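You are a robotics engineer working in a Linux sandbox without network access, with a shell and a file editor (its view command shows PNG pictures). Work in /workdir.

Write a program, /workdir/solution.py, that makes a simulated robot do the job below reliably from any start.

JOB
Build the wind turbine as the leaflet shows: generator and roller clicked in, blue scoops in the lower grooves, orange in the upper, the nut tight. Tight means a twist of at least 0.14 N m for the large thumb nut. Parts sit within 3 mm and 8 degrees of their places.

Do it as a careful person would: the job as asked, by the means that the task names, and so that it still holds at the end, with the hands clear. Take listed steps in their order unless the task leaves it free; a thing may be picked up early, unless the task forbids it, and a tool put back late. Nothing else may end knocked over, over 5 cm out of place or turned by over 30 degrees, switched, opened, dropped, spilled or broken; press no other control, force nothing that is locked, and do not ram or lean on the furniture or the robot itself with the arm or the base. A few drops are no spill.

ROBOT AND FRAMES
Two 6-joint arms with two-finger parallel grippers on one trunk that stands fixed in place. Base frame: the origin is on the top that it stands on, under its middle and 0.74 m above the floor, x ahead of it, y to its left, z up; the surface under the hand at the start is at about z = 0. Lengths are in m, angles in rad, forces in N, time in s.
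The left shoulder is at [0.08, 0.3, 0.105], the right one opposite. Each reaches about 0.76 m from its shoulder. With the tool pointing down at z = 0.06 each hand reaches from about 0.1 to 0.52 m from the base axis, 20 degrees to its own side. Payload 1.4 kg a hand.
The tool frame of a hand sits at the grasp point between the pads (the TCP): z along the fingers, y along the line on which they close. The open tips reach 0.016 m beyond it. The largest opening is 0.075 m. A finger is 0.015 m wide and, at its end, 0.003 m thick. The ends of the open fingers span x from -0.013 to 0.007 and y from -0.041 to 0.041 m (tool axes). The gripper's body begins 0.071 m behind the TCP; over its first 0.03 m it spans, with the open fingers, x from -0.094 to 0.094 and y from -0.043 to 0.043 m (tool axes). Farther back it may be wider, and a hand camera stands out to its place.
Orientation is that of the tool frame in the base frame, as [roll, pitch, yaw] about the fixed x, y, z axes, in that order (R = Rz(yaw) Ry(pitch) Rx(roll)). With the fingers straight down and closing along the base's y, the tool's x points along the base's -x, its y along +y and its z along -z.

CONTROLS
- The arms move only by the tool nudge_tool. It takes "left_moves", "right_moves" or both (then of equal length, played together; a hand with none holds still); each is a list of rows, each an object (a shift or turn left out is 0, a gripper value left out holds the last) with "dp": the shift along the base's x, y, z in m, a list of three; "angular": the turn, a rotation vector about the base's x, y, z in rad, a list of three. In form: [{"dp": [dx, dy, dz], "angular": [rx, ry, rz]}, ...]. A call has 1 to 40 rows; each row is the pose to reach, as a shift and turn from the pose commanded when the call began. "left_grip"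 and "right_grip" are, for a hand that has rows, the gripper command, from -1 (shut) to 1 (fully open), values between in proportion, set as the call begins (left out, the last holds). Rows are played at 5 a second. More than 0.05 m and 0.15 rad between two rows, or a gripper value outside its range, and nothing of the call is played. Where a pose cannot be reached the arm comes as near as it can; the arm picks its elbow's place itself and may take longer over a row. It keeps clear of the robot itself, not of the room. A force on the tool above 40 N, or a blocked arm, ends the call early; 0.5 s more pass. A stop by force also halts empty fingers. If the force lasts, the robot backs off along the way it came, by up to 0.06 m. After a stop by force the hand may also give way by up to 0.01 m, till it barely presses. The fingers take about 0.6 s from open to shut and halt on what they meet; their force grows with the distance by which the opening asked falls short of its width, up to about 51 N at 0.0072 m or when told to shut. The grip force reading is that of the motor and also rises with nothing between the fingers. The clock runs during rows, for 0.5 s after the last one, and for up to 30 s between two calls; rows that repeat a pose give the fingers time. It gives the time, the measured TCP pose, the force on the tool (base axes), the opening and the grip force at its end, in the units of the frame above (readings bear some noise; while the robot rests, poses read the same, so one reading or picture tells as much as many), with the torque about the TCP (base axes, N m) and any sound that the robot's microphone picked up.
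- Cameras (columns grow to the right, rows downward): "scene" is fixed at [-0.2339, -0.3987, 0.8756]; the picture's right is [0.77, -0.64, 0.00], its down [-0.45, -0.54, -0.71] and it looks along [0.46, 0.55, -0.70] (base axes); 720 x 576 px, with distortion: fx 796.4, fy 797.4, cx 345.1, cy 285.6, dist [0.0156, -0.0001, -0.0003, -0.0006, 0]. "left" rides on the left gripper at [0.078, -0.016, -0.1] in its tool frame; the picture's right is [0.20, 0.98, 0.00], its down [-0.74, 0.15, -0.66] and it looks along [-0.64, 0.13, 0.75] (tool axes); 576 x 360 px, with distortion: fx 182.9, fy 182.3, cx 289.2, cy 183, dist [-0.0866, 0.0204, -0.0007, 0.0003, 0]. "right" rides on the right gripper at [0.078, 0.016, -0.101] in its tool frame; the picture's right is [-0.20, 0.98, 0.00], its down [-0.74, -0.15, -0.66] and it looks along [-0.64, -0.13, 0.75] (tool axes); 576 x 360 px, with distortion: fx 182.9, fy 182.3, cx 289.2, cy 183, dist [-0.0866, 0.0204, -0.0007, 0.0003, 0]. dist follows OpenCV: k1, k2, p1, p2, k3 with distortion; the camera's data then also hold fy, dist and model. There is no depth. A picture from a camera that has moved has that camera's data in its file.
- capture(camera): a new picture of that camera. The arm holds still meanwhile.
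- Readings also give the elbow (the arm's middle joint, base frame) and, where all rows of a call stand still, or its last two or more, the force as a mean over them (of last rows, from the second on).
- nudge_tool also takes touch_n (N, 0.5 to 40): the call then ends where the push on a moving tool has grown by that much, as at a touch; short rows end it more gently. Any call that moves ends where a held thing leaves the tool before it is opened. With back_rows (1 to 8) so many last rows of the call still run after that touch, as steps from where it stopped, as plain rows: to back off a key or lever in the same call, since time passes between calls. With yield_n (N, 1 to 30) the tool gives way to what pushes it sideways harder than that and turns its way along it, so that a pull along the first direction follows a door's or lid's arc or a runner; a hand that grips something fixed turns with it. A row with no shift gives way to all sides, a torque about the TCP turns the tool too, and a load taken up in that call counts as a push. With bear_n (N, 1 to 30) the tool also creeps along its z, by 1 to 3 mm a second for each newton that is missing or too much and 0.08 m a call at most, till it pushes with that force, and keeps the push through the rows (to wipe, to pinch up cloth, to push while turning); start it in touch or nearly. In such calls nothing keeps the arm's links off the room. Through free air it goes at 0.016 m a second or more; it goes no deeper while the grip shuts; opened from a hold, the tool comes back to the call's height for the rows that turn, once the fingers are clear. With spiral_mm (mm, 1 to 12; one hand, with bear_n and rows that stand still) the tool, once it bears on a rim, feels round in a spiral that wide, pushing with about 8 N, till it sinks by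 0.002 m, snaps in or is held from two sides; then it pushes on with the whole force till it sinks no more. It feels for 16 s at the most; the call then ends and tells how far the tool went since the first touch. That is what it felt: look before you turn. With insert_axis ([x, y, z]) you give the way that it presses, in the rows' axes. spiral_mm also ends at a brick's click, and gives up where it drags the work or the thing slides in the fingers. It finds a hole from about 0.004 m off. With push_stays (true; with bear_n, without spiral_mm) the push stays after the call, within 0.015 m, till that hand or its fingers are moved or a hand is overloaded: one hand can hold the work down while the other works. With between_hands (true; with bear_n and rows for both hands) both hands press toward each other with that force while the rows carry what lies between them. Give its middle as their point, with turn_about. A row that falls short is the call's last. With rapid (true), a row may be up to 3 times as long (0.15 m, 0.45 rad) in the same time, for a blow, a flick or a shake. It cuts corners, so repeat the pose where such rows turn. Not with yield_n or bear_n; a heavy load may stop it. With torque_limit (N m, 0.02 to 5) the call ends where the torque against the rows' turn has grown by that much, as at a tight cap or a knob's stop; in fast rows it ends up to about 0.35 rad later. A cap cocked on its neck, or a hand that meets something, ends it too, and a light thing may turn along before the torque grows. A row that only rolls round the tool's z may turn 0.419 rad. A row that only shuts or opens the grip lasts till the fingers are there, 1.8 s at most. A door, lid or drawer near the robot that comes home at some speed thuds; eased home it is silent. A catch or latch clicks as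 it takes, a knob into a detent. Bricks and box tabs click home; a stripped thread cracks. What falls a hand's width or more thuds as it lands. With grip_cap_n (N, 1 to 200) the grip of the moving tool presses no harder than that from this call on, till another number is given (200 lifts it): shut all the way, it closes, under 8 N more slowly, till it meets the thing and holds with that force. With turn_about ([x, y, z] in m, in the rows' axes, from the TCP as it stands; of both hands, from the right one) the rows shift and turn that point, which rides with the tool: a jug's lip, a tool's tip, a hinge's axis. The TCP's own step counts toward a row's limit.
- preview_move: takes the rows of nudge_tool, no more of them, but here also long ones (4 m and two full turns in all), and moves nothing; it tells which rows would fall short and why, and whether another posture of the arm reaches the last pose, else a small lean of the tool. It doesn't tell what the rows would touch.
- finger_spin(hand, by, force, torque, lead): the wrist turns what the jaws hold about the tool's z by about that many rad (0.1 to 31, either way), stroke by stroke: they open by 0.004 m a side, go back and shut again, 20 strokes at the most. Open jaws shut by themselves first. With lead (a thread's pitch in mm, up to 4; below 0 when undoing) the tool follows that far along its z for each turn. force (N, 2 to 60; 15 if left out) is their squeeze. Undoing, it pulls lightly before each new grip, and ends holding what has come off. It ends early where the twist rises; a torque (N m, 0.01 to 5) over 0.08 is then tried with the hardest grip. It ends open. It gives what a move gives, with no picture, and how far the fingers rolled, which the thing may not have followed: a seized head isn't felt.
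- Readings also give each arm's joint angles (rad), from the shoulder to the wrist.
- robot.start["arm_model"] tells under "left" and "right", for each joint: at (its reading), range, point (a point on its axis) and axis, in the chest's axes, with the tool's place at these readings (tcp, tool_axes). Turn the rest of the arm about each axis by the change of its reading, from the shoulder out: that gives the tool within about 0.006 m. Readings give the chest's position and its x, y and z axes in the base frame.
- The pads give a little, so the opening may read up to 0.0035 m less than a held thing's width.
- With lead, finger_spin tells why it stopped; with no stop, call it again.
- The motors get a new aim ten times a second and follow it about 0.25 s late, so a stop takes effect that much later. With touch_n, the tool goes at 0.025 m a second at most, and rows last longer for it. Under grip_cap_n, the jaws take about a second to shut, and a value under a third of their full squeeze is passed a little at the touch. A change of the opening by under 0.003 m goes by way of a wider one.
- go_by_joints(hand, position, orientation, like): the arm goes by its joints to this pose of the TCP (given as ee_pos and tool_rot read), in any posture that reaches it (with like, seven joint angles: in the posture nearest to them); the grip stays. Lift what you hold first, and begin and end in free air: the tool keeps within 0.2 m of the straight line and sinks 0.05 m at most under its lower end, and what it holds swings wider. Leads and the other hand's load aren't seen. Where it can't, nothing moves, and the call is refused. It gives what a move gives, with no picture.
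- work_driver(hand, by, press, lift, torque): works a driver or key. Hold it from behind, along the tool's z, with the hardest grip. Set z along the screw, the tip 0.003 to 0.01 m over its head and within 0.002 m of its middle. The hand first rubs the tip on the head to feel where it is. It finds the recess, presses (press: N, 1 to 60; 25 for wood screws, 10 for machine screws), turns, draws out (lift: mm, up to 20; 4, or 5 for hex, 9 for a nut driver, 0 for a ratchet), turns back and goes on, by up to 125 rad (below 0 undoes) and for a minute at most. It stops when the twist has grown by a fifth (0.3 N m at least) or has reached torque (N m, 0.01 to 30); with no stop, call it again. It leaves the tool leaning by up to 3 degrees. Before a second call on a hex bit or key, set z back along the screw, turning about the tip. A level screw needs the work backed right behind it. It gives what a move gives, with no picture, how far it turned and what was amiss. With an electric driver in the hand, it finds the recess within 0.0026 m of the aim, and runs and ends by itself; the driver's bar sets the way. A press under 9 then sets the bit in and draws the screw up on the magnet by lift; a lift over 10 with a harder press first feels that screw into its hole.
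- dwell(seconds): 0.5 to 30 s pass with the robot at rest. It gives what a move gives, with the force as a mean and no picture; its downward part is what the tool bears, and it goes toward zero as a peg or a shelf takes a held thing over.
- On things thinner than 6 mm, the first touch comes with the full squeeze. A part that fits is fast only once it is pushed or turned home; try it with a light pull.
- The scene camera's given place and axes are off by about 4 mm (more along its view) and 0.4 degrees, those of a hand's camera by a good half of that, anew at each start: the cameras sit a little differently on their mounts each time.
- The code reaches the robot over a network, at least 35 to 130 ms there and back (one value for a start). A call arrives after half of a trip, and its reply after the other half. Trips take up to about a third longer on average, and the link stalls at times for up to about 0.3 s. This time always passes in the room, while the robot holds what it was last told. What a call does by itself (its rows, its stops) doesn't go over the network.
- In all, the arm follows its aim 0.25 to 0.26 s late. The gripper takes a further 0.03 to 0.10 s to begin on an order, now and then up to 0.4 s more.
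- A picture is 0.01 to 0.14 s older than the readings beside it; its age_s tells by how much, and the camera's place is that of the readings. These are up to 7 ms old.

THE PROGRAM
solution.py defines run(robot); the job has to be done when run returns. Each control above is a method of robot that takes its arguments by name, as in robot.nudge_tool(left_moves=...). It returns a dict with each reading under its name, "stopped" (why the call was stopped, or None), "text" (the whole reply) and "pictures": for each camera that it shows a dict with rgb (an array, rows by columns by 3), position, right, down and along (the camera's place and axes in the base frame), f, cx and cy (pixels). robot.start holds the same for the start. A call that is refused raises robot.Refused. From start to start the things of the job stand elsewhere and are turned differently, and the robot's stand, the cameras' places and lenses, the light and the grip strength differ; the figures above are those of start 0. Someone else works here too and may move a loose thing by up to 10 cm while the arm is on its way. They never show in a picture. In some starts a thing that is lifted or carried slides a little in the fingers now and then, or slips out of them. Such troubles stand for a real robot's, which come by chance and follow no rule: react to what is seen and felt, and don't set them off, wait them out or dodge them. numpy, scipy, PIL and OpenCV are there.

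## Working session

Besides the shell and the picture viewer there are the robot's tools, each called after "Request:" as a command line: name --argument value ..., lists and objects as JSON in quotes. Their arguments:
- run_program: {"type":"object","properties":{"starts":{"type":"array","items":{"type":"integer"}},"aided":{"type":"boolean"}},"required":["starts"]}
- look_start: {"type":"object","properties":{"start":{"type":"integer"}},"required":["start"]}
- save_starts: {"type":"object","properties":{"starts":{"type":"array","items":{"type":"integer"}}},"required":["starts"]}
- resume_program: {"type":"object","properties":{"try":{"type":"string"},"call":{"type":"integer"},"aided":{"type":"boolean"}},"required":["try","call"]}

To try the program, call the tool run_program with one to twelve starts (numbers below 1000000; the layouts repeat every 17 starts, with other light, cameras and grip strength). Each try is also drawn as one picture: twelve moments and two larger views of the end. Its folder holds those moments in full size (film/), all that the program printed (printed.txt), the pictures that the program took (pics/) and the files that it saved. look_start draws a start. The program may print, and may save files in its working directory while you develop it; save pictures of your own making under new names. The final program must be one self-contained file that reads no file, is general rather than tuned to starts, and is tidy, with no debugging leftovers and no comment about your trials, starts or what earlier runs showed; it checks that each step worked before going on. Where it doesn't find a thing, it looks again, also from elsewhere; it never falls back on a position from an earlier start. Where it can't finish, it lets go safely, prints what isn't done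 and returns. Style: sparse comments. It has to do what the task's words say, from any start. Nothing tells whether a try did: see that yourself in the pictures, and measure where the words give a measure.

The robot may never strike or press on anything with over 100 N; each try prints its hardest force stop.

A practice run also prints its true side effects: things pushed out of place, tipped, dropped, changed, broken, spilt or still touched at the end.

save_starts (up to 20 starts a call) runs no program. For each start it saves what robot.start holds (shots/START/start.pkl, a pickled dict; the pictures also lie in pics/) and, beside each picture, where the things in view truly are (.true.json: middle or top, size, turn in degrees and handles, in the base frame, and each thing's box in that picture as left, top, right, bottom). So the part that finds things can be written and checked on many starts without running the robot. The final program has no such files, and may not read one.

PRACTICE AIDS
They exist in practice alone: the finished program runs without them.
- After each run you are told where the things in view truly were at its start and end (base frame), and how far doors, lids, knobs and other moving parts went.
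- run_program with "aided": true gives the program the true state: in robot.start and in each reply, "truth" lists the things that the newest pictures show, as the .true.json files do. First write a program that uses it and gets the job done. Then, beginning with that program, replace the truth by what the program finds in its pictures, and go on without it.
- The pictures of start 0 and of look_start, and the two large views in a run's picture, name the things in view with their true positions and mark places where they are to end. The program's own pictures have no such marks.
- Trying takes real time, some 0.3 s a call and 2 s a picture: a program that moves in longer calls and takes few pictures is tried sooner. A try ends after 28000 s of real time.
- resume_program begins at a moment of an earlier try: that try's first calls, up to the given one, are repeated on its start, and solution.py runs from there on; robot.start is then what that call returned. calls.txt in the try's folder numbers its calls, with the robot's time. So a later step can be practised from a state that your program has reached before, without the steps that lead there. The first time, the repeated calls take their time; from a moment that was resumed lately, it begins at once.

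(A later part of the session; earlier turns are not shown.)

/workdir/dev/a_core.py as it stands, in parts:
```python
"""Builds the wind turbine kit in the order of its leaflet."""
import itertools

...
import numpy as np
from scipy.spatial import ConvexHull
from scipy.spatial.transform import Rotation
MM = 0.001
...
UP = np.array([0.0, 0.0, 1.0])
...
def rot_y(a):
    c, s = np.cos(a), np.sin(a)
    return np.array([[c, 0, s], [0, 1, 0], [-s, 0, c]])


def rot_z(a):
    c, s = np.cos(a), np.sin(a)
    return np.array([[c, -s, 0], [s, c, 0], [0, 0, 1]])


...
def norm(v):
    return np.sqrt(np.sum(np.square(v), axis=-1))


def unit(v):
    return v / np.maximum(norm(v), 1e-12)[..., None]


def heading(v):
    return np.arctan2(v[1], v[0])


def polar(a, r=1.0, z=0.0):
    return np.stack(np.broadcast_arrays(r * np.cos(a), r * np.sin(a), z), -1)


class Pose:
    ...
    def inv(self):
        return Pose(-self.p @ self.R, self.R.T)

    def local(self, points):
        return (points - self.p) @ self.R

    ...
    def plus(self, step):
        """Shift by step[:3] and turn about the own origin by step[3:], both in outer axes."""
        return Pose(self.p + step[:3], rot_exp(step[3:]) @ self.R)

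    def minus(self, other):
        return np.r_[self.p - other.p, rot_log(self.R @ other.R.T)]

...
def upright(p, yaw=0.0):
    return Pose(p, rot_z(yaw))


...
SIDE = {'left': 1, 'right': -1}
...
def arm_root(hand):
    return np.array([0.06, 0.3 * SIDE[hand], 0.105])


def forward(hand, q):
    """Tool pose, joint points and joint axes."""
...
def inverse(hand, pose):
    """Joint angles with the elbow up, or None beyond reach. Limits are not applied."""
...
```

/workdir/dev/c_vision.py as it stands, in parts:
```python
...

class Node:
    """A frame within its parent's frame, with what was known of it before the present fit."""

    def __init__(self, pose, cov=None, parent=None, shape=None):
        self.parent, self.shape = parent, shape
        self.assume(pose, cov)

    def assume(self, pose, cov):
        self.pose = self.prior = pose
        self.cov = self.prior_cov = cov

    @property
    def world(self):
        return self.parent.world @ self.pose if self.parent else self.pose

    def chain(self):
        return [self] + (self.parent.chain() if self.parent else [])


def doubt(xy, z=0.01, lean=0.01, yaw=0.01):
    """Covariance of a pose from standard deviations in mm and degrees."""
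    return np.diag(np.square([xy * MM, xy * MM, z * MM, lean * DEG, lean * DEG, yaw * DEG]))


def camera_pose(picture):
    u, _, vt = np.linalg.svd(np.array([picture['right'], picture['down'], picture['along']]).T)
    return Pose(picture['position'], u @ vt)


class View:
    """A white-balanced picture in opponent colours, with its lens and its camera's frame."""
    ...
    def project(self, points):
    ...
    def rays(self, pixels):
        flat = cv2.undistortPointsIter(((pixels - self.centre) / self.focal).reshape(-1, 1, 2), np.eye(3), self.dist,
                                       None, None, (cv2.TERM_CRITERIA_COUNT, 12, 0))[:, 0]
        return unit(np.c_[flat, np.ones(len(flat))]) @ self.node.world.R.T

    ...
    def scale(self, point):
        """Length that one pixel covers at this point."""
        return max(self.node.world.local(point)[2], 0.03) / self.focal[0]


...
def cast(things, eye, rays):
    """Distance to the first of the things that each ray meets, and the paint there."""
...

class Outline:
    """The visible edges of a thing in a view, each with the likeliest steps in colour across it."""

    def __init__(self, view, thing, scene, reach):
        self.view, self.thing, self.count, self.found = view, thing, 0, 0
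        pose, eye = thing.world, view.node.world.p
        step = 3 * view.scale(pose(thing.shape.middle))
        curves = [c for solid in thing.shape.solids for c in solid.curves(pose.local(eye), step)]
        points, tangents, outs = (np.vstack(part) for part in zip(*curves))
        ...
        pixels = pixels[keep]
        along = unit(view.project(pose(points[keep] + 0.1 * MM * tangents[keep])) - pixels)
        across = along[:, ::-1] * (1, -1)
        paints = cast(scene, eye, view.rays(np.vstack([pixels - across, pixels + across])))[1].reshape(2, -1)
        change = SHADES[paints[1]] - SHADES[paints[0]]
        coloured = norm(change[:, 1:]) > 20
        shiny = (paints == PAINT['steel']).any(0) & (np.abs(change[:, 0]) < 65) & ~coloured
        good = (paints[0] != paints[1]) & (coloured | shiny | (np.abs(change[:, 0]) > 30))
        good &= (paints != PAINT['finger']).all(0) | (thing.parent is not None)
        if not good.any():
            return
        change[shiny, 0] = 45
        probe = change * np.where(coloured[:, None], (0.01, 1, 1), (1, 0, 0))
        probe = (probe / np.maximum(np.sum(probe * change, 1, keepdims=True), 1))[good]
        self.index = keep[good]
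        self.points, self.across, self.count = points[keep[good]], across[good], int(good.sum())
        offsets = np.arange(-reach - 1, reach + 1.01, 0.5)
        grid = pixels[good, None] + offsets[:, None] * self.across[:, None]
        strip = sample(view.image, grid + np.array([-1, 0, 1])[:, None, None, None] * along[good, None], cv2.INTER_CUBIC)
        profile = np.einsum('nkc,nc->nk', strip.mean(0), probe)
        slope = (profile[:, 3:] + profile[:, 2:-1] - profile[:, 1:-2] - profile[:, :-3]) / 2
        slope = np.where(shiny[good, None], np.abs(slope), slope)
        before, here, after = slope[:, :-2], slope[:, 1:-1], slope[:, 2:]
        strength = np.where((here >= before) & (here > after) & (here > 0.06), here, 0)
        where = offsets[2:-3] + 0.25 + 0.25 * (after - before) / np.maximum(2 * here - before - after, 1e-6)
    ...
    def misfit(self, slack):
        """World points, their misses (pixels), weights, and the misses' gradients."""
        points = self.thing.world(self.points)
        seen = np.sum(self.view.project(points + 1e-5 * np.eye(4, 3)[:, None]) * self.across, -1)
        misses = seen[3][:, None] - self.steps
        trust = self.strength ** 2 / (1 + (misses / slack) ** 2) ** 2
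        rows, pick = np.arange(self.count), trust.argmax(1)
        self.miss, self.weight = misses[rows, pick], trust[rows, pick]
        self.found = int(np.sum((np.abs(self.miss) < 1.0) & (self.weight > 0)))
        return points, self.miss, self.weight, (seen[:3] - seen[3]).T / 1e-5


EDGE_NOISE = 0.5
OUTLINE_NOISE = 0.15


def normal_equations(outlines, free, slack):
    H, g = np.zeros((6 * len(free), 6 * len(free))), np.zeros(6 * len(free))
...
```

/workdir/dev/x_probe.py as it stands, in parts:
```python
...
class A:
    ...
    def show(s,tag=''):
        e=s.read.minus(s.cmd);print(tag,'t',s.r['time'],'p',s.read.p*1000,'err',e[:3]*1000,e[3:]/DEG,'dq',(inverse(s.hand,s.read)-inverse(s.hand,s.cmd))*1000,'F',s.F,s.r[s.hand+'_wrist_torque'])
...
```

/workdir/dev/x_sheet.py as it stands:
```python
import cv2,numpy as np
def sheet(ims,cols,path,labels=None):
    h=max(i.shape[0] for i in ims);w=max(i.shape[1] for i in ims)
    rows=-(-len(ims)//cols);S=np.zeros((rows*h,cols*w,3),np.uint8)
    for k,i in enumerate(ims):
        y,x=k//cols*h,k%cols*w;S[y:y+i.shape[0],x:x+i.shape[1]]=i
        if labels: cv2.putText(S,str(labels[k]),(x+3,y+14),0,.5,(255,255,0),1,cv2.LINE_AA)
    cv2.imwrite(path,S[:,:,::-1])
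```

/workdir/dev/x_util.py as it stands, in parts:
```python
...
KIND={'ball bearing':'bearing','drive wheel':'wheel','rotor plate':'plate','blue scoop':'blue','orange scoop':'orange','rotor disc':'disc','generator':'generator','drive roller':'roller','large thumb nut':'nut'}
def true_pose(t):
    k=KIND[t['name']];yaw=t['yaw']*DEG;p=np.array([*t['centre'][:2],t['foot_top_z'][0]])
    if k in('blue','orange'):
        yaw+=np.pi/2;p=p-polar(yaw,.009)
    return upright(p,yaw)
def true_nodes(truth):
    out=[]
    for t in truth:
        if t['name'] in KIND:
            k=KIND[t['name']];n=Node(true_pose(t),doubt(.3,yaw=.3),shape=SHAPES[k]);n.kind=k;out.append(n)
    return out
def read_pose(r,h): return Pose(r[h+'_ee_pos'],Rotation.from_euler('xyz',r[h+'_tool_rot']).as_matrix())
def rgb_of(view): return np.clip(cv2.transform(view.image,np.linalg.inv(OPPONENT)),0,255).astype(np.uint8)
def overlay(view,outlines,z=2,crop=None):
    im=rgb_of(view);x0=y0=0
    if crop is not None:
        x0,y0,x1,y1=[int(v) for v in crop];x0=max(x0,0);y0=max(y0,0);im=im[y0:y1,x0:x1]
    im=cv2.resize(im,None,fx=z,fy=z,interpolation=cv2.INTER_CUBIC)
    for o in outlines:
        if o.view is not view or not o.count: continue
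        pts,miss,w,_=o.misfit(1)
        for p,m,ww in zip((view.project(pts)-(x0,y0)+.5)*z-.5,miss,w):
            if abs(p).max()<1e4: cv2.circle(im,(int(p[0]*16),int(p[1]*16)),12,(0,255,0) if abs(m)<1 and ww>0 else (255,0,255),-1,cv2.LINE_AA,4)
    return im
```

```bash
cd /workdir; cp -r dev dev_old; cat > dev/b_shapes.py <<'E'
from a_core import *


# ------------------------------------------------------------------ shapes

COLOURS = {
    'table': (140, 140, 140), 'pine': (52, 92, 70), 'green': (45, 120, 50), 'blue': (40, 70, 145),
    'orange': (180, 92, 35), 'yellow': (210, 172, 42), 'red': (150, 35, 30), 'black': (38, 38, 38),
    'white': (190, 190, 190), 'groove': (135, 135, 135), 'slate': (105, 122, 145), 'steel': (130, 130, 130),
    'brass': (140, 120, 70), 'hole': (45, 45, 45), 'finger': (55, 55, 55), 'unknown': (100, 100, 100),
}
PAINT = {name: i for i, name in enumerate(COLOURS)}
OPPONENT = np.array([[1 / 3, 1 / 3, 1 / 3], [0.7071, -0.7071, 0], [0.4082, 0.4082, -0.8165]], np.float32)
SHADES = np.array(list(COLOURS.values())) @ OPPONENT.T


def spread(length, step, least):
    n = int(np.clip(length / step, least, 70))
    return (np.arange(n) + 0.5) / n


def straight(a, b, out, step):
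    s = spread(norm(b - a), step, 1)[:, None]
    return a + s * (b - a), np.tile(unit(b - a), (len(s), 1)), np.tile(out, (len(s), 1))


class Round:
    """Upright cylinder, tube or half tube (mm). Its edges: T top, B bottom, t and b inner, S sides, E ends."""

    def __init__(self, paint, radius, z0, z1, edges='', bore=0.0, at=(0, 0), facing=None):
        self.paint, self.edges, self.facing = PAINT[paint], edges, facing
        self.radius, self.bore, self.z0, self.z1 = radius * MM, bore * MM, z0 * MM, z1 * MM
        self.at = np.array([at[0], at[1], 0]) * MM
        self.corners = self.at + np.array([[-self.radius, -self.radius, self.z0], [self.radius, self.radius, self.z1]])

    def covers(self, x, y):
        return True if self.facing is None else x * np.cos(self.facing) + y * np.sin(self.facing) >= 0

    def distance(self, points):
        x, y, z = ((points - self.at) @ rot_z(self.facing or 0)).T
        if self.facing is None:
            side = np.hypot(x, y) - self.radius
        else:
            middle = (self.radius + self.bore) / 2
            side = np.where(x > 0, np.abs(np.hypot(x, y) - middle), np.hypot(x, np.abs(y) - middle))
            side = side - (self.radius - middle)
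        over = np.maximum(z - self.z1, self.z0 - z)
        return np.hypot(np.maximum(side, 0), np.maximum(over, 0)) + np.minimum(np.maximum(side, over), 0)

    def depth(self, eye, rays):
        ex, ey, ez = eye - self.at
        dx, dy, dz = rays.T
        a, b = dx * dx + dy * dy + 1e-12, ex * dx + ey * dy
        t = ((self.z1 if ez > self.z0 else self.z0) - ez) / (dz + 1e-12)
        x, y = ex + t * dx, ey + t * dy
        rr = x * x + y * y
        best = np.where((rr <= self.radius ** 2) & (rr >= self.bore ** 2) & (t > 0) & self.covers(x, y), t, np.inf)
        for r in (self.radius, self.bore) if self.bore else (self.radius,):
            disc = b * b - a * (ex * ex + ey * ey - r * r)
            root = np.sqrt(np.abs(disc))
            for sign in (-1, 1) if self.bore else (-1,):
                t = (sign * root - b) / a
                z = ez + t * dz
                hit = (disc > 0) & (t > 0) & (t < best) & (z >= self.z0) & (z <= self.z1)
                best = np.where(hit & self.covers(ex + t * dx, ey + t * dy), t, best)
        return best

    def arc(self, step):
        span = 2 * np.pi if self.facing is None else np.pi
        return (self.facing or 0) + span * (spread(self.radius * span, step, 10) - 0.5)

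    def curves(self, eye, step):
        """Edges as (points, tangents, directions out of the solid)."""
        a = self.arc(step)
        for key, r, z, out, up in (('T', self.radius, self.z1, 1, 1), ('B', self.radius, self.z0, 1, 0),
                                   ('t', self.bore, self.z1, -1, 1), ('b', self.bore, self.z0, -1, 0)):
            if key in self.edges:
                yield self.at + polar(a, r, z), polar(a + np.pi / 2), polar(a, out, up)
        posts = []
        away = np.hypot(*(eye - self.at)[:2])
        if 'S' in self.edges and away > self.radius:
            for a in heading(eye - self.at) + np.arccos(self.radius / away) * np.array([-1, 1]):
                if self.covers(np.cos(a), np.sin(a)):
                    posts.append((polar(a, self.radius), polar(a)))
        if 'E' in self.edges:
            for a in self.facing + np.array([-np.pi, np.pi]) / 2:
                posts += [(polar(a, r), polar(a, out) - polar(self.facing))
                          for r, out in ((self.radius, 1), (self.bore, -1))]
        for foot, out in posts:
            yield straight(self.at + foot + self.z0 * UP, self.at + foot + self.z1 * UP, out, step)


class Block:
    """Convex solid given by its corners (mm); its edges are pairs of their numbers."""

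    def __init__(self, paint, corners, edges=()):
        self.paint, self.corners, self.edges = PAINT[paint], np.array(list(corners)) * MM, edges
        self.planes = np.unique(ConvexHull(self.corners).equations.round(7), axis=0)

    def distance(self, points):
        return (points @ self.planes[:, :3].T + self.planes[:, 3]).max(1)

    def depth(self, eye, rays):
        rate = rays @ self.planes[:, :3].T + 1e-12
        t = -(self.planes[:, :3] @ eye + self.planes[:, 3]) / rate
        enter, leave = np.where(rate < 0, t, -np.inf).max(1), np.where(rate > 0, t, np.inf).min(1)
        return np.where((enter < leave) & (enter > 0), enter, np.inf)

    def curves(self, eye, step):
        for i, j in self.edges:
            a, b = self.corners[i], self.corners[j]
            faces = np.abs(self.planes @ np.r_[(a + b) / 2, 1]) < 1e-6
            yield straight(a, b, self.planes[faces, :3].sum(0), step)


class Balls:
    """Rough bulk of the robot's parts (m)."""
    paint = PAINT['unknown']

    def __init__(self, centres, radii):
        self.centres, self.radii = centres, radii
        self.corners = np.vstack([centres - radii[:, None], centres + radii[:, None]])

    def distance(self, points):
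        return (cdist(points, self.centres) - self.radii).min(1)

    def depth(self, eye, rays):
        along = rays @ (self.centres - eye).T
        inside = along ** 2 - norm(self.centres - eye) ** 2 + self.radii ** 2
        return np.where((inside > 0) & (along > 0), along, np.inf).min(1)


def box(paint, xs, ys, zs, edges=()):
    return Block(paint, itertools.product(xs, ys, zs), edges)


class Shape:
    def __init__(self, *solids):
        self.solids = solids
        corners = np.vstack([s.corners for s in solids])
        self.middle = (corners.min(0) + corners.max(0)) / 2
        self.size = norm(corners.max(0) - self.middle)
        self.radius, self.height = corners[:, 0].max(), corners[:, 2].max()


DIM = dict(
    bx0=-54.3, bx1=84.3, by=49.4, bz=15.2, boss_r=8, boss_z=36, shaft_r=3.95, shaft_z=195, sock_x=35, sock_r=17, sock_b=14.5,
    sock_z=21, led_x=69.5, led_y=-34, led_r=2.4, led_z=27,
    gen_r=13.6, gen_z=23.1, gen_foot=2, col_r=3.4, col_z=24.5, pin_r=1.2, pin_z=35,
    rol_r=6.7, rol_z=11.8, rol_h=1.7,
    bea_r=11, bea_z=8, seal_o=9.1, seal_i=6.3, bea_h=4.3,
    whe_r=27.9, whe_z=8.7, whe_y=25.1, whe_yz=8.9, whe_hub=9, whe_top=12.9, whe_h=4,
    pla_r=52, pla_z=2.9, hub_r=9, hub_z=56, pla_h=4, gro_c=30, gro_z=7.5, gro_o=18.6, gro_i=15.4,
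    sco_r=17.9, sco_i=16.1, sco_z=52,
    dis_r=52, dis_z=2.4, dis_hub=9, dis_top=14, dis_h=3.9,
    nut_r=14.6, nut_z=14.5, nut_h=4, bz0=1.2, sco_0=.9, rol_0=1, whe_0=.7, pla_0=2.5, dis_0=1.4, nut_0=3,
    fin_z=14.5, fin_zb=14.5, fin_f=7, fin_b=-7, fin_t=2.5, fin_B=-29, fin_T=8, fin_F=7, fin_y=0, fin_Y=0)
BOX_EDGES = [(i, i + bit) for i in range(8) for bit in (1, 2, 4) if not i & bit]
THIRDS = np.arange(3) * 2 * np.pi / 3


def make_shapes(D):
    d = type('D', (), D)
    def scoop(paint):
        return Shape(Round(paint, d.sco_r, d.sco_0, d.sco_z, 'TBtbSE', d.sco_i, facing=0))
    def finger(side):
        tip = [(d.fin_b, d.fin_y, d.fin_zb), (d.fin_b, d.fin_t, d.fin_zb), (d.fin_f, d.fin_y, d.fin_z), (d.fin_f, d.fin_t, d.fin_z),
               (d.fin_B, d.fin_Y, -15), (d.fin_B, d.fin_T, -15), (d.fin_F, d.fin_Y, -15), (d.fin_F, d.fin_T, -15)]
        root = tip[4:] + [(x, y, z) for z in (-52, -72) for x in (-58, 7) for y in (2, 24)]
        return Shape(Block('finger', np.array(tip) * (1, side, 1), ((0, 4), (3, 7), (0, 2), (2, 3))),
                     Block('unknown', np.array(root) * (1, side, 1)))
    return {
        'base': Shape(box('pine', (d.bx0, d.bx1), (-d.by, d.by), (d.bz0, d.bz), BOX_EDGES), Round('pine', d.boss_r, d.bz, d.boss_z),
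                      Round('steel', d.shaft_r, d.boss_z, d.shaft_z, 'ST'),
                      Round('pine', d.sock_r, d.bz, d.sock_z, '', d.sock_b, (d.sock_x, 0)),
                      Round('red', d.led_r, d.bz, d.led_z, 'S', at=(d.led_x, d.led_y))),
        'generator': Shape(Round('slate', d.gen_r, d.gen_foot, d.gen_z, 'TBS'), Round('black', d.gen_r - .1, 0, d.gen_foot),
                           Round('brass', d.col_r, d.gen_z, d.col_z, 'TB'), Round('steel', d.pin_r, d.col_z, d.pin_z)),
        'roller': Shape(Round('red', d.rol_r, d.rol_0, d.rol_z, 'TBS'), Round('hole', d.rol_h, 2, d.rol_z + .05, 'T')),
        'bearing': Shape(Round('steel', d.bea_r, 0, d.bea_z), Round('black', d.seal_o, 1, d.bea_z + .05, 'Tt', d.seal_i),
                         Round('hole', d.bea_h, 1, d.bea_z + .05)),
        'wheel': Shape(Round('black', d.whe_r, d.whe_0, d.whe_z, 'TBS'), Round('yellow', d.whe_y, 1, d.whe_yz, 'T'),
                       Round('yellow', d.whe_hub, 1, d.whe_top), Round('hole', d.whe_h, 1, d.whe_top + .05, 'T')),
        'plate': Shape(Round('white', d.pla_r, d.pla_0, d.pla_z, 'TB'), Round('white', d.hub_r, 0, d.hub_z, 'TS'),
                       Round('hole', d.pla_h, 1, d.hub_z + .05, 'T'),
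                       *(Round('white', 20.5, 3, d.gro_z, '', 13.5, polar(a, d.gro_c), a + np.pi / 2) for a in THIRDS),
                       *(Round('groove', d.gro_o, 3, d.gro_z + .05, 'Tt', d.gro_i, polar(a, d.gro_c), a + np.pi / 2) for a in THIRDS)),
        'blue': scoop('blue'), 'orange': scoop('orange'),
        'disc': Shape(Round('green', d.dis_r, d.dis_0, d.dis_z, 'TB'), Round('green', d.dis_hub, 0, d.dis_top, 'TS'),
                      Round('hole', d.dis_h, 1, d.dis_top + .05, 'T')),
        'nut': Shape(Round('black', d.nut_r, d.nut_0, d.nut_z, 'TBS')),
        'finger+': finger(1), 'finger-': finger(-1),
    }


SHAPES = make_shapes(DIM)
SHAPES['palm'] = Shape(box('unknown', (-94, 8), (-45, 45), (-95, -64)), Round('unknown', 30, -220, -95, at=(-44, 0)))
SHAPES['leaflets'] = Shape(Block('unknown', [(x, y, z) for x in (-235, 900) for y, z in ((205, 0), (205, 8), (370, 260), (420, 260), (420, 0))]))
SHAPES['trunk'] = Shape(Round('unknown', 60, 0, 30), Round('unknown', 45, 30, 80),
                        Balls(np.linspace((0, 0, 0.08), (-0.25, 0, 0.6), 20), np.full(20, 0.032)),
                        *(Round('unknown', 45, 0, 80, at=(60, y)) for y in (-300, 300)),
                        *(box('unknown', (20, 100), (y - 103, y + 103), (0, 22)) for y in (-300, 300)))
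E
sed -i 's/^from scipy.spatial import ConvexHull/from scipy.spatial import ConvexHull\nfrom scipy.spatial.distance import cdist/' dev/a_core.py
python3 - <<'E'
s=open('/workdir/dev/c_vision.py').read()
a=s.index('class Node:');b=s.index('def doubt(')
s=s[:a]+'''def twists_about(points, axes):
    """Motions (shift at the origin, turn) of unit turns about these axes, one a column."""
    return np.hstack([np.cross(points, axes), axes]).T


class Node:
    """A frame within its parent's frame; one of a kind has that kind's shape."""

    def __init__(self, pose, parent=None, kind=None):
        self.state, self.parent, self.kind, self.shape = pose, parent, kind, SHAPES.get(kind)

    @property
    def world(self):
        return self.parent.world @ self.state if self.parent else self.state

    def chain(self):
        return [self] + (self.parent.chain() if self.parent else [])

    def correct(self, state, step):
        self.state = state.plus(step)

    def twists(self):
        axes = self.parent.world.R if self.parent else np.eye(3)
        return np.hstack([np.vstack([axes, 0 * axes]), twists_about(self.world.p, axes.T)])


'''+s[b:]
s=s.replace("good &= (paints != PAINT['finger']).all(0) | (thing.parent is not None)","good &= (paints != PAINT['unknown']).all(0)")
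s=s.replace('''        return points, self.miss, self.weight, (seen[:3] - seen[3]).T / 1e-5
''','''        gradient = (seen[:3] - seen[3]).T / 1e-5
        return self.miss, self.weight, np.hstack([gradient, np.cross(points, gradient)])

    def information(self, slack):
        """Normal equations for a motion of the thing against the camera; the last column is their right side."""
        miss, weight, gradient = self.misfit(slack)
        J = np.hstack([gradient, miss[:, None], self.across, self.outward[:, None]])
        A = J.T @ (J * weight[:, None]) / EDGE_NOISE ** 2
        # A whole outline may lie a little off or look a little too wide; that is eliminated here.
        return A[:6, :7] - A[:6, 7:] @ np.linalg.solve(A[7:, 7:] + np.eye(3) / OUTLINE_NOISE ** 2, A[7:, :7])
''').replace('"""World points, their misses (pixels), weights, and the misses\' gradients."""','"""Misses (pixels), their weights, and their gradients for a motion of the thing."""')
s=s.replace('''        offsets = np.arange(-reach''','''        beside = view.project(pose(self.points + MM * outs[keep[good]])) - pixels[good]
        self.outward = np.sign(np.sum(beside * self.across, 1))
        offsets = np.arange(-reach''')
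s=s.replace('class Outline:','''EDGE_NOISE = 0.5
OUTLINE_NOISE = 0.15


class Outline:''')
a=s.rindex('EDGE_NOISE = 0.5')
s=s[:a]+'''def matched(outlines, thing=None):
    """How many edge points were found, and how many should show."""
    own = [o for o in outlines if thing is None or o.thing is thing]
    return sum(o.found for o in own), sum(o.count for o in own)


class Belief:
    """One Gaussian over the errors of many frames."""

    def __init__(self):
        self.slots, self.cov = {}, np.zeros((0, 0))

    def assume(self, node, cov):
        if node not in self.slots:
            self.slots[node] = slice(len(self.cov), len(self.cov) + len(cov))
            self.cov = np.pad(self.cov, (0, len(cov)))
        self.cov[self.slots[node]] = self.cov[:, self.slots[node]] = 0
        return self.loosen(node, cov)

    def loosen(self, node, cov):
        self.cov[self.slots[node], self.slots[node]] += cov
        return self

    def fade(self, node, keep, variance):
        """Keeps a share of each of the node's errors and makes the rest unknown again."""
        self.cov[self.slots[node]] *= keep[:, None]
        self.cov[:, self.slots[node]] *= keep
        self.loosen(node, np.diag(variance * (1 - keep ** 2)))
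        node.correct(node.state * keep, 0)

    def snapshot(self):
        return {node: node.state for node in self.slots}, self.cov.copy()

    def restore(self, snapshot):
        self.apply(snapshot[0], np.zeros(len(self.cov)))
        self.cov = snapshot[1].copy()

    def apply(self, states, step):
        for node, slot in self.slots.items():
            node.correct(states[node], step[slot])

    def twists(self, node):
        T = np.zeros((6, len(self.cov)))
        for link in node.chain():
            if link in self.slots:
                T[:, self.slots[link]] = link.twists()
        return T

    def fit(self, sightings, reaches):
        """Moves the frames till the outlines match. A sighting is (view, things to match, all that may hide them)."""
        states, prior = self.snapshot()
        step, outlines = np.zeros(len(prior)), []
        for reach in reaches:
            outlines = [Outline(view, thing, scene, reach) for view, things, scene in sightings for thing in things]
            outlines = [o for o in outlines if o.count]
            for slack in (0.7, 0.45, 0.3):
                H, g = np.zeros_like(prior), np.zeros(len(prior))
                for outline in outlines:
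                    A = outline.information(max(slack * reach, 0.9))
                    T = self.twists(outline.thing) - self.twists(outline.view.node)
                    H += T.T @ A[:, :6] @ T
                    g += T.T @ A[:, 6]
                cov = np.linalg.solve(np.eye(len(prior)) + prior @ H, prior)
                self.cov, step = (cov + cov.T) / 2, cov @ (H @ step - g)
                self.apply(states, step)
        return outlines
'''
open('/workdir/dev/c_vision.py','w').write(s)
s=open('/workdir/dev/x_util.py').read()
s=s.replace("n=Node(true_pose(t),doubt(.3,yaw=.3),shape=SHAPES[k]);n.kind=k;out.append(n)","out.append(Node(true_pose(t),None,k))").replace("pts,miss,w,_=o.misfit(1)","miss,w,_=o.misfit(1);pts=o.thing.world(o.points)")
s+='''
def masked(view,scene,im=None):
    im=rgb_of(view) if im is None else im
    h,w=im.shape[:2];px=np.stack(np.meshgrid(np.arange(w),np.arange(h)),-1).reshape(-1,2).astype(float)
    m=(cast(scene,view.node.world.p,view.rays(px))[1].reshape(h,w)==PAINT['unknown']).astype(np.uint8)
    im[cv2.morphologyEx(m,cv2.MORPH_GRADIENT,np.ones((2,2)))>0]=(255,255,0);return im
'''
open('/workdir/dev/x_util.py','w').write(s)
E
cat > dev/d_body.py <<'E'
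from c_vision import *


# ---------------------------------------------------------- the arm's body

def weight_torques(hand, q):
    tool, points, axes = forward(hand, q)
    masses = np.array([0, 1.24, 0.85, 0.46, 0.35, 0.65])
    centres = np.array([points[0], (points[1] + points[2]) / 2, (points[2] + points[3]) / 2,
                        (points[3] + 3 * points[4]) / 4 + 0.04 * axes[4], points[4] + 0.036 * tool.R[:, 2],
                        tool((-0.044, 0, -0.09))])
    return np.array([np.cross(masses[j:] @ (centres[j:] - points[j]), -9.81 * UP) @ axes[j] for j in range(6)])


class Tool(Node):
    """The true tool frame. Its errors: joint zeros, sag under weight, wander with posture, and the arm's seat."""
    SAG = np.array([0, 0.55, 0.45, 5.5, 8, 0]) * 1e-3
    PLAY = np.array([1.2, 0, 0, 2.5, 1.9, 1.0]) * 1e-3
    VARIANCE = np.square(1e-3 * np.array([15, 15, 15, 35, 35, 35, 0, 0.4, 0.4, 3.5, 6, 0,
                                          0.8, 0.6, 0.6, 1.5, 1.5, 1.5, 4, 4, 3, 8, 12, 0]))

    def __init__(self, hand, q):
        super().__init__(np.zeros(24))
        self.hand, self.q, self.trend = hand, q, np.zeros(6)
        self.follow(q)

    def follow(self, q):
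        """Takes a new reading; gives the share of each error that outlasts the move."""
        moved, self.q, self.torques = q - self.q, q, weight_torques(self.hand, q)
        self.trend = np.clip(self.trend + moved / 0.002, -1, 1)
        self.correct(self.state, 0)
        return np.repeat([1, 1, np.exp(-0.01 - norm(moved) / 0.5), 1], 6)

    def bend(self, torques):
        zeros, sag, wander, _ = self.state.reshape(4, 6)
        return zeros + (self.SAG + sag) * torques + wander + self.PLAY * np.clip(torques / 0.15 - self.trend, -1, 1)

    def correct(self, state, step):
        self.state = state + step
        root = Pose(arm_root(self.hand))
        self.seat = root.plus(self.state[18:]) @ root.inv()
        self.angles = self.q + self.bend(self.torques)
        pose, self.points, self.axes = forward(self.hand, self.angles)
        self.pose = self.seat @ pose

    @property
    def world(self):
        return self.pose

    def twists(self):
        joints = twists_about(self.seat(self.points), self.axes @ self.seat.R.T)
        return np.hstack([joints, joints * self.torques, joints, Node(Pose(arm_root(self.hand))).twists()])

    def reading_for(self, pose):
        """Joint readings at which the tool truly has this pose, or None."""
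        q = inverse(self.hand, self.seat.inv() @ pose)
        return None if q is None else q - self.bend(weight_torques(self.hand, q - self.state[:6]))


def link_balls(hand, q):
    """Balls that fill the arm from the shoulder to the gripper's motor."""
    tool, points, axes = forward(hand, q)
    crook = points[2] + 0.06 * rot_z(q[0]) @ rot_y(q[1] + q[2]) @ UP
    centres = np.vstack([np.linspace(points[1], points[2], 7), np.linspace(crook, points[3], 7), points[4],
                         points[4] + 0.055 * axes[4], (points[3] + points[4]) / 2 + 0.04 * axes[4],
                         tool((-0.044, 0, -0.12))])
    return centres, MM * np.array([55, 42, 38, 38, 38, 42, 55, 55, 40, 36, 36, 36, 40, 48, 40, 42, 42, 36])


@functools.lru_cache(maxsize=None)
def hand_balls(hand, gap_mm):
    """Balls that fill the camera, the palm and the fingers, in the tool's frame."""
    balls = [(84, -17 * SIDE[hand], -112, 24)]
    balls += [(x, -(6 + 0.14 * x) * SIDE[hand], 0.22 * x - 132, 5) for x in range(-10, 65, 12)]
    balls += [(x, y, -80, 18) for x in (-80, -56, -32, -9) for y in (-30, -10, 10, 30)]
    for z, back, thick in ((14, -8, 3), (8, -12, 4), (2, -16, 5), (-5, -21, 6), (-14, -28, 8), (-25, -36, 12),
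                           (-38, -45, 18), (-52, -56, 24)):
        balls += [(x, side * (gap_mm + thick) / 2, z, thick / 2)
                  for x in np.linspace(back + thick / 2, 7 - thick / 2, 4) for side in (1, -1)]
    balls = np.array(balls) * MM
    return balls[:, :3], balls[:, 3]
E
sed -i 's/^import itertools/import functools\nimport itertools/' dev/a_core.py
cat > tmp/t12.py <<'E'
import sys;sys.path.insert(0,'dev')
from x_util import *
from d_body import *
import json
SH={0:(.345,.125),1:(.345,.175),2:(.345,.275),3:(.295,.025),4:(.295,.075),5:(.345,.075),6:(.345,.175),7:(.345,.125),8:(.345,.225),9:(.345,.075),10:(.295,.125),11:(.345,.175),12:(.345,.175),13:(.345,.175),14:(.295,.125),15:(.345,.275),16:(.345,.475)}
ims=[]
for i in (3,21,16,10):
    d=pickle.load(open(f'shots/{i}/start.pkl','rb'));pic=d['pictures']['scene']
    v=View(pic,Node(camera_pose(pic)));base=Node(upright([*SH[i%17],0],-np.pi/2),None,'base')
    things=true_nodes(json.load(open(f'shots/{i}/pics/000_scene.true.json'))['things'])+[base]
    Belief().assume(v.node,doubt(4,4,.4,.4)).fit([(v,things,things)],(12,5,2))
    sc=[Node(Pose(),base,'leaflets'),Node(Pose(),None,'trunk')]
    for h in SIDE:
        n=Node(Pose());P=read_pose(d,h);n.shape=Shape(Balls(*link_balls(h,inverse(h,P))));sc.append(n)
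        n=Node(P);n.shape=Shape(Balls(*hand_balls(h,75)));sc.append(n)
    ims.append(masked(v,sc))
sheet(ims,2,'tmp/a.png')
E
python3 tmp/t12.py
```

```text
(no output)
```

View /workdir/tmp/a.png

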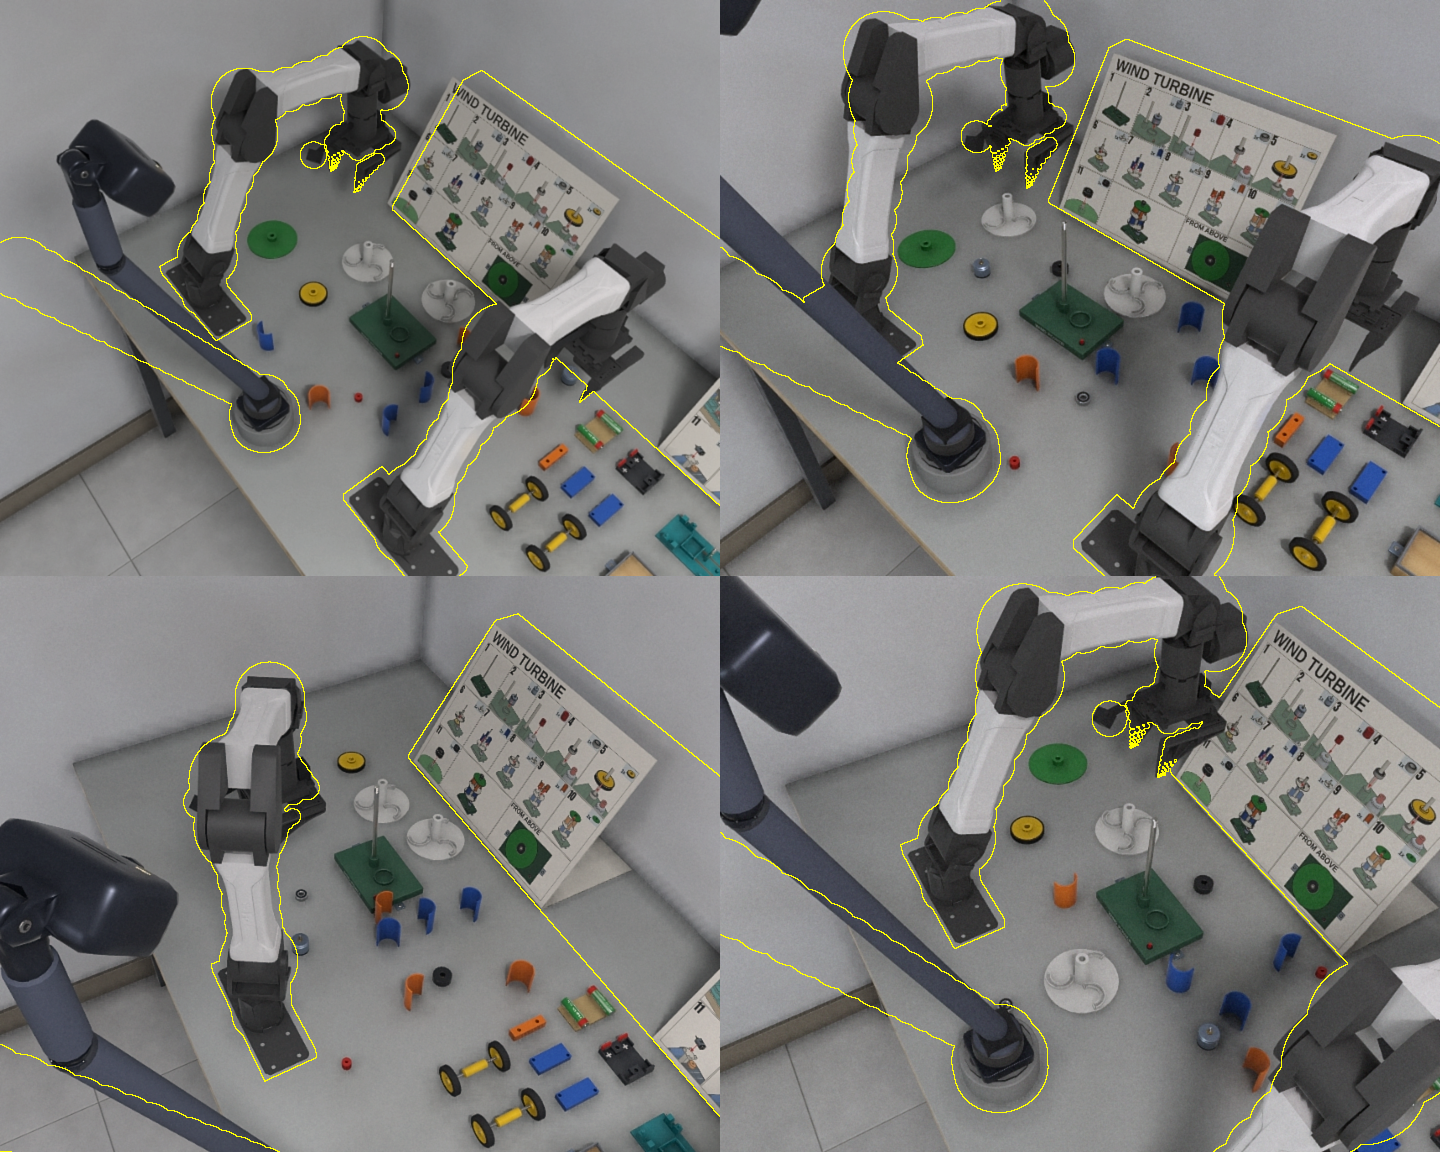

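```bash
cd /workdir; cat > tmp/t13.py <<'E'
import sys;sys.path.insert(0,'dev')
from x_util import *
from d_body import *
log=pickle.load(open('runs/007_start16/log.pkl','rb'));ims=[]
for e in [log[i] for i in (0,2,3,6)]:
    v=View(e['pic'],Node(camera_pose(e['pic'])));P=read_pose(e['read'],'right')
    n=Node(P);n.shape=Shape(Balls(*hand_balls('right',round(e['read']['right_finger_gap']*1000))))
    m=Node(Pose());m.shape=Shape(Balls(*link_balls('right',inverse('right',P))))
    im=(255*(rgb_of(v)/255)**.6).astype(np.uint8)
    c=v.project(P((-.02,0,-.06))).astype(int);im=masked(v,[n,m],im)
    im=im[max(c[1]-130,0):c[1]+130,max(c[0]-150,0):c[0]+150]
    ims.append(cv2.resize(im[::-1,::-1],None,fx=2,fy=2))
sheet(ims,2,'tmp/a.png')
E
python3 tmp/t13.py
```

```text
(no output)
```

View /workdir/tmp/a.png

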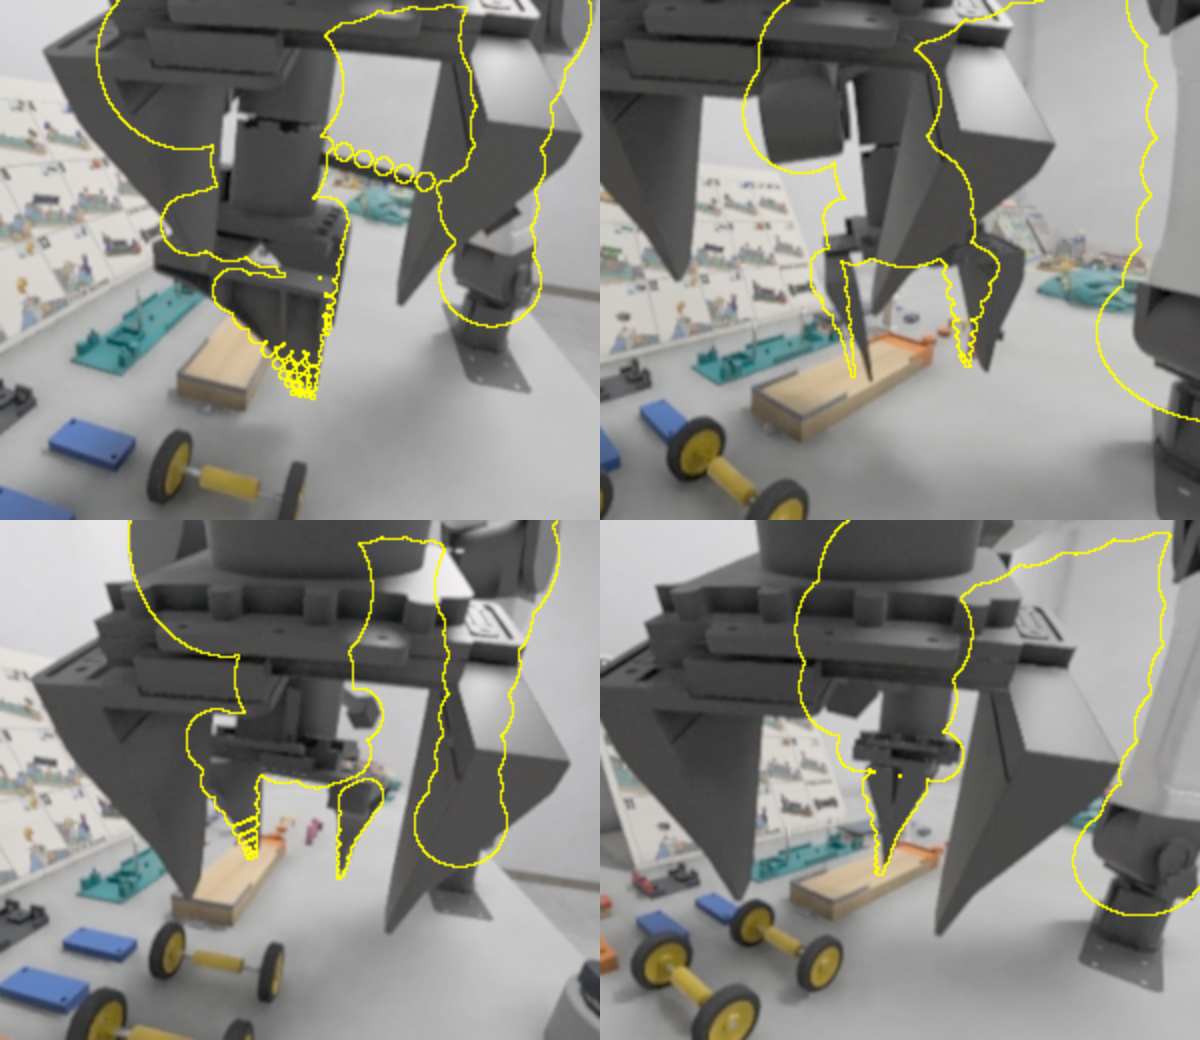

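```bash
cd /workdir; python3 - <<'E'
s=open('dev/d_body.py').read()
s=s.replace("balls += [(x, y, -80, 18) for x in (-80, -56, -32, -9) for y in (-30, -10, 10, 30)]","""balls += [(x, y, -84, 18) for x in (-80, -62, -44, -26, -9) for y in (-28, 0, 28)]
    balls += [(x, side * (gap_mm / 2 + 12), -63, 12) for x in (-84, -64, -44, -24, -5) for side in (1, -1)]""").replace("(-52, -56, 24)","(-50, -56, 24)")
open('dev/d_body.py','w').write(s)
E
cat >> dev/x_util.py <<'E'
import json
SH={0:(.345,.125),1:(.345,.175),2:(.345,.275),3:(.295,.025),4:(.295,.075),5:(.345,.075),6:(.345,.175),7:(.345,.125),8:(.345,.225),9:(.345,.075),10:(.295,.125),11:(.345,.175),12:(.345,.175),13:(.345,.175),14:(.295,.125),15:(.345,.275),16:(.345,.475)}
SAVED=list(range(34))+[50,67,84]
def load_start(i):
    d=pickle.load(open(f'/workdir/shots/{i}/start.pkl','rb'));tr={}
    for j in [k for k in SAVED if k%17==i%17]:
        for c in ('scene','left','right'):
            for t in json.load(open(f'/workdir/shots/{j}/pics/000_{c}.true.json'))['things']:
                if t['name'] in KIND and not any(n==t['name'] and norm(np.array(p)-t['centre'])<.005 for n,p in tr): tr[(t['name'],tuple(t['centre']))]=t
    return d,true_nodes(tr.values()),Node(upright([*SH[i%17],0],-np.pi/2),None,'base')
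def gripper_nodes(tool,gap): return [Node(Pose((0,s*gap/2,0)),tool,k) for s,k in ((1,'finger+'),(-1,'finger-'),(0,'palm'))]
E
cat > dev/x_ba.py <<'E'
from x_util import *
PRE={'base':('bx','by','bz','boss','shaft','sock','led'),'generator':('gen','col','pin'),'roller':('rol',),'bearing':('bea','seal'),'wheel':('whe',),'plate':('pla','hub','gro'),'blue':('sco',),'orange':('sco',),'disc':('dis',),'nut':('nut',),'finger+':('fin',),'finger-':('fin',)}
def pts_of(shape,o):
    pose=o.thing.world;eye=o.view.node.world.p;step=3*o.view.scale(pose(o.thing.shape.middle))
    return np.vstack([c[0] for s in shape.solids for c in s.curves(pose.local(eye),step)])
def bundle(B,sightings,things,D,iters=4,reach=2.5,fixed=('hub_z','dis_top','sco_z')):
    keys=[k for k in D if k not in fixed and any(k.startswith(PRE[t.kind]) for t in things)];D0=dict(D);N=len(B.cov)
    states,prior=B.snapshot();n=N+len(keys);P=np.eye(n)*4.;P[:N,:N]=prior;x=np.zeros(n)
    for it in range(iters):
        S=make_shapes(D)
        for t in things:t.shape=S[t.kind]
        Q={k:make_shapes({**D,k:D[k]+1e-4}) for k in keys}
        H=np.zeros((n,n));g=np.zeros(n);tot=[];outs=[]
        for v,ts,sc in sightings:
            for t in ts:
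                o=Outline(v,t,sc,reach*(2 if it==0 else 1))
                if not o.count:continue
                outs.append(o);miss,w,gr=o.misfit(1.0 if it else 2.);J=np.zeros((len(miss),n));J[:,:N]=gr@(B.twists(t)-B.twists(v.node))
                p0=pts_of(t.shape,o)
                for j,k in enumerate(keys):
                    if k.startswith(PRE[t.kind]):
                        p1=pts_of(Q[k][t.kind],o)
                        if len(p1)==len(p0): J[:,N+j]=np.sum(((p1-p0)[o.index]@t.world.R.T)*gr[:,:3],1)/1e-4
                c=np.flatnonzero(np.abs(J).sum(0));J=J[:,c];H[np.ix_(c,c)]+=J.T@(J*w[:,None])/.25;g[c]+=J.T@(w*miss)/.25;tot+=list(miss[w>.3])
        C=np.linalg.solve(np.eye(n)+P@H,P);x=C@(H@x-g);B.apply(states,x[:N]);B.cov=C[:N,:N]
        for j,k in enumerate(keys):D[k]=D0[k]+x[N+j]
        print('iter',it,len(tot),np.std(tot))
    print(', '.join(f'{k}={D[k]:.2f}±{np.sqrt(C[N+j,N+j]):.2f}' for j,k in enumerate(keys) if C[N+j,N+j]<3))
    return outs
E
cat >> dev/d_body.py <<'E'


def camera_mount(hand):
    side = SIDE[hand]
    return camera_pose({'position': (0.0782, -0.0162 * side, -0.1007), 'right': (0.2031 * side, 0.9792, 0),
                        'down': (-0.7385, 0.1532 * side, -0.6566), 'along': (-0.643, 0.1333 * side, 0.7542)})
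E
cat > tmp/t14.py <<'E'
import sys;sys.path.insert(0,'dev')
from x_ba import *
from d_body import *
def tri(obs):
    A=0;b=0
    for i,px in obs:
        pic=load_start(i)[0]['pictures']['scene'];v=View(pic,Node(camera_pose(pic)));r=v.rays(np.array([px],float))[0];M=np.eye(3)-np.outer(r,r);A=A+M;b=b+M@v.node.world.p
        p=v.node.world.p;print(p-r*p[1]/r[1],end='')
    print()
tri([(3,(112,268)),(16,(70,474)),(10,(22,234))]);tri([(3,(125,165)),(16,(90,315))]);tri([(3,(262,395)),(10,(282,464))])
S=[];B=Belief();things=[];cams=[]
for i in SAVED:
    d,ts,base=load_start(i)
    for h in SIDE:
        tool=Node(read_pose(d,h));c=Node(camera_mount(h),tool);B.assume(c,doubt(1.5,1.5,.2,.2));g=gripper_nodes(tool,d[h+'_finger_gap']);things+=g[:2]
        S.append((View(d['pictures'][h],c),g[:2],g));cams.append((h,c))
D=dict(DIM);outs=bundle(B,S,things,D,6)
e=np.array([c.state.minus(camera_mount(h)) for h,c in cams])*1000;print(e.mean(0),e.std(0),np.sqrt(np.diag(B.cov)[:6])*1000, e[::2].mean(0),e[1::2].mean(0))
sheet([overlay(S[i][0],outs,4,(200,150,380,260)) for i in (0,1,6,7)],2,'tmp/a.png')
E
python3 tmp/t14.py
```

```text
[-0.16  0.    0.54][-0.16  0.    0.55][-0.17  0.    0.54]
[-0.12  0.    0.67][-0.11  0.    0.69]
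[-0.   0.   0.1][-0.    0.    0.05]
iter 0 2684 0.9871954796805549
iter 1 4149 0.31091680414034667
iter 2 4347 0.23339926085194984
iter 3 4470 0.21175186043866626
iter 4 4514 0.20472739705740647
iter 5 4540 0.1995170746404545
fin_z=13.98±0.70, fin_zb=14.39±0.71, fin_f=6.98±0.45, fin_b=-4.75±0.53, fin_t=2.27±0.24, fin_B=-29.47±1.08, fin_T=7.44±0.36, fin_F=7.21±0.45, fin_y=-0.24±0.23, fin_Y=0.26±0.24
[-0.01  0.02  0.   -1.01 -0.01  0.22] [1.86 1.15 2.01 1.45 1.01 1.38] [0.37 0.46 0.4  2.58 3.17 2.74] [ 0.11  0.45  0.03 -1.53 -0.11  0.6 ] [-0.14 -0.41 -0.03 -0.48  0.09 -0.15]
```

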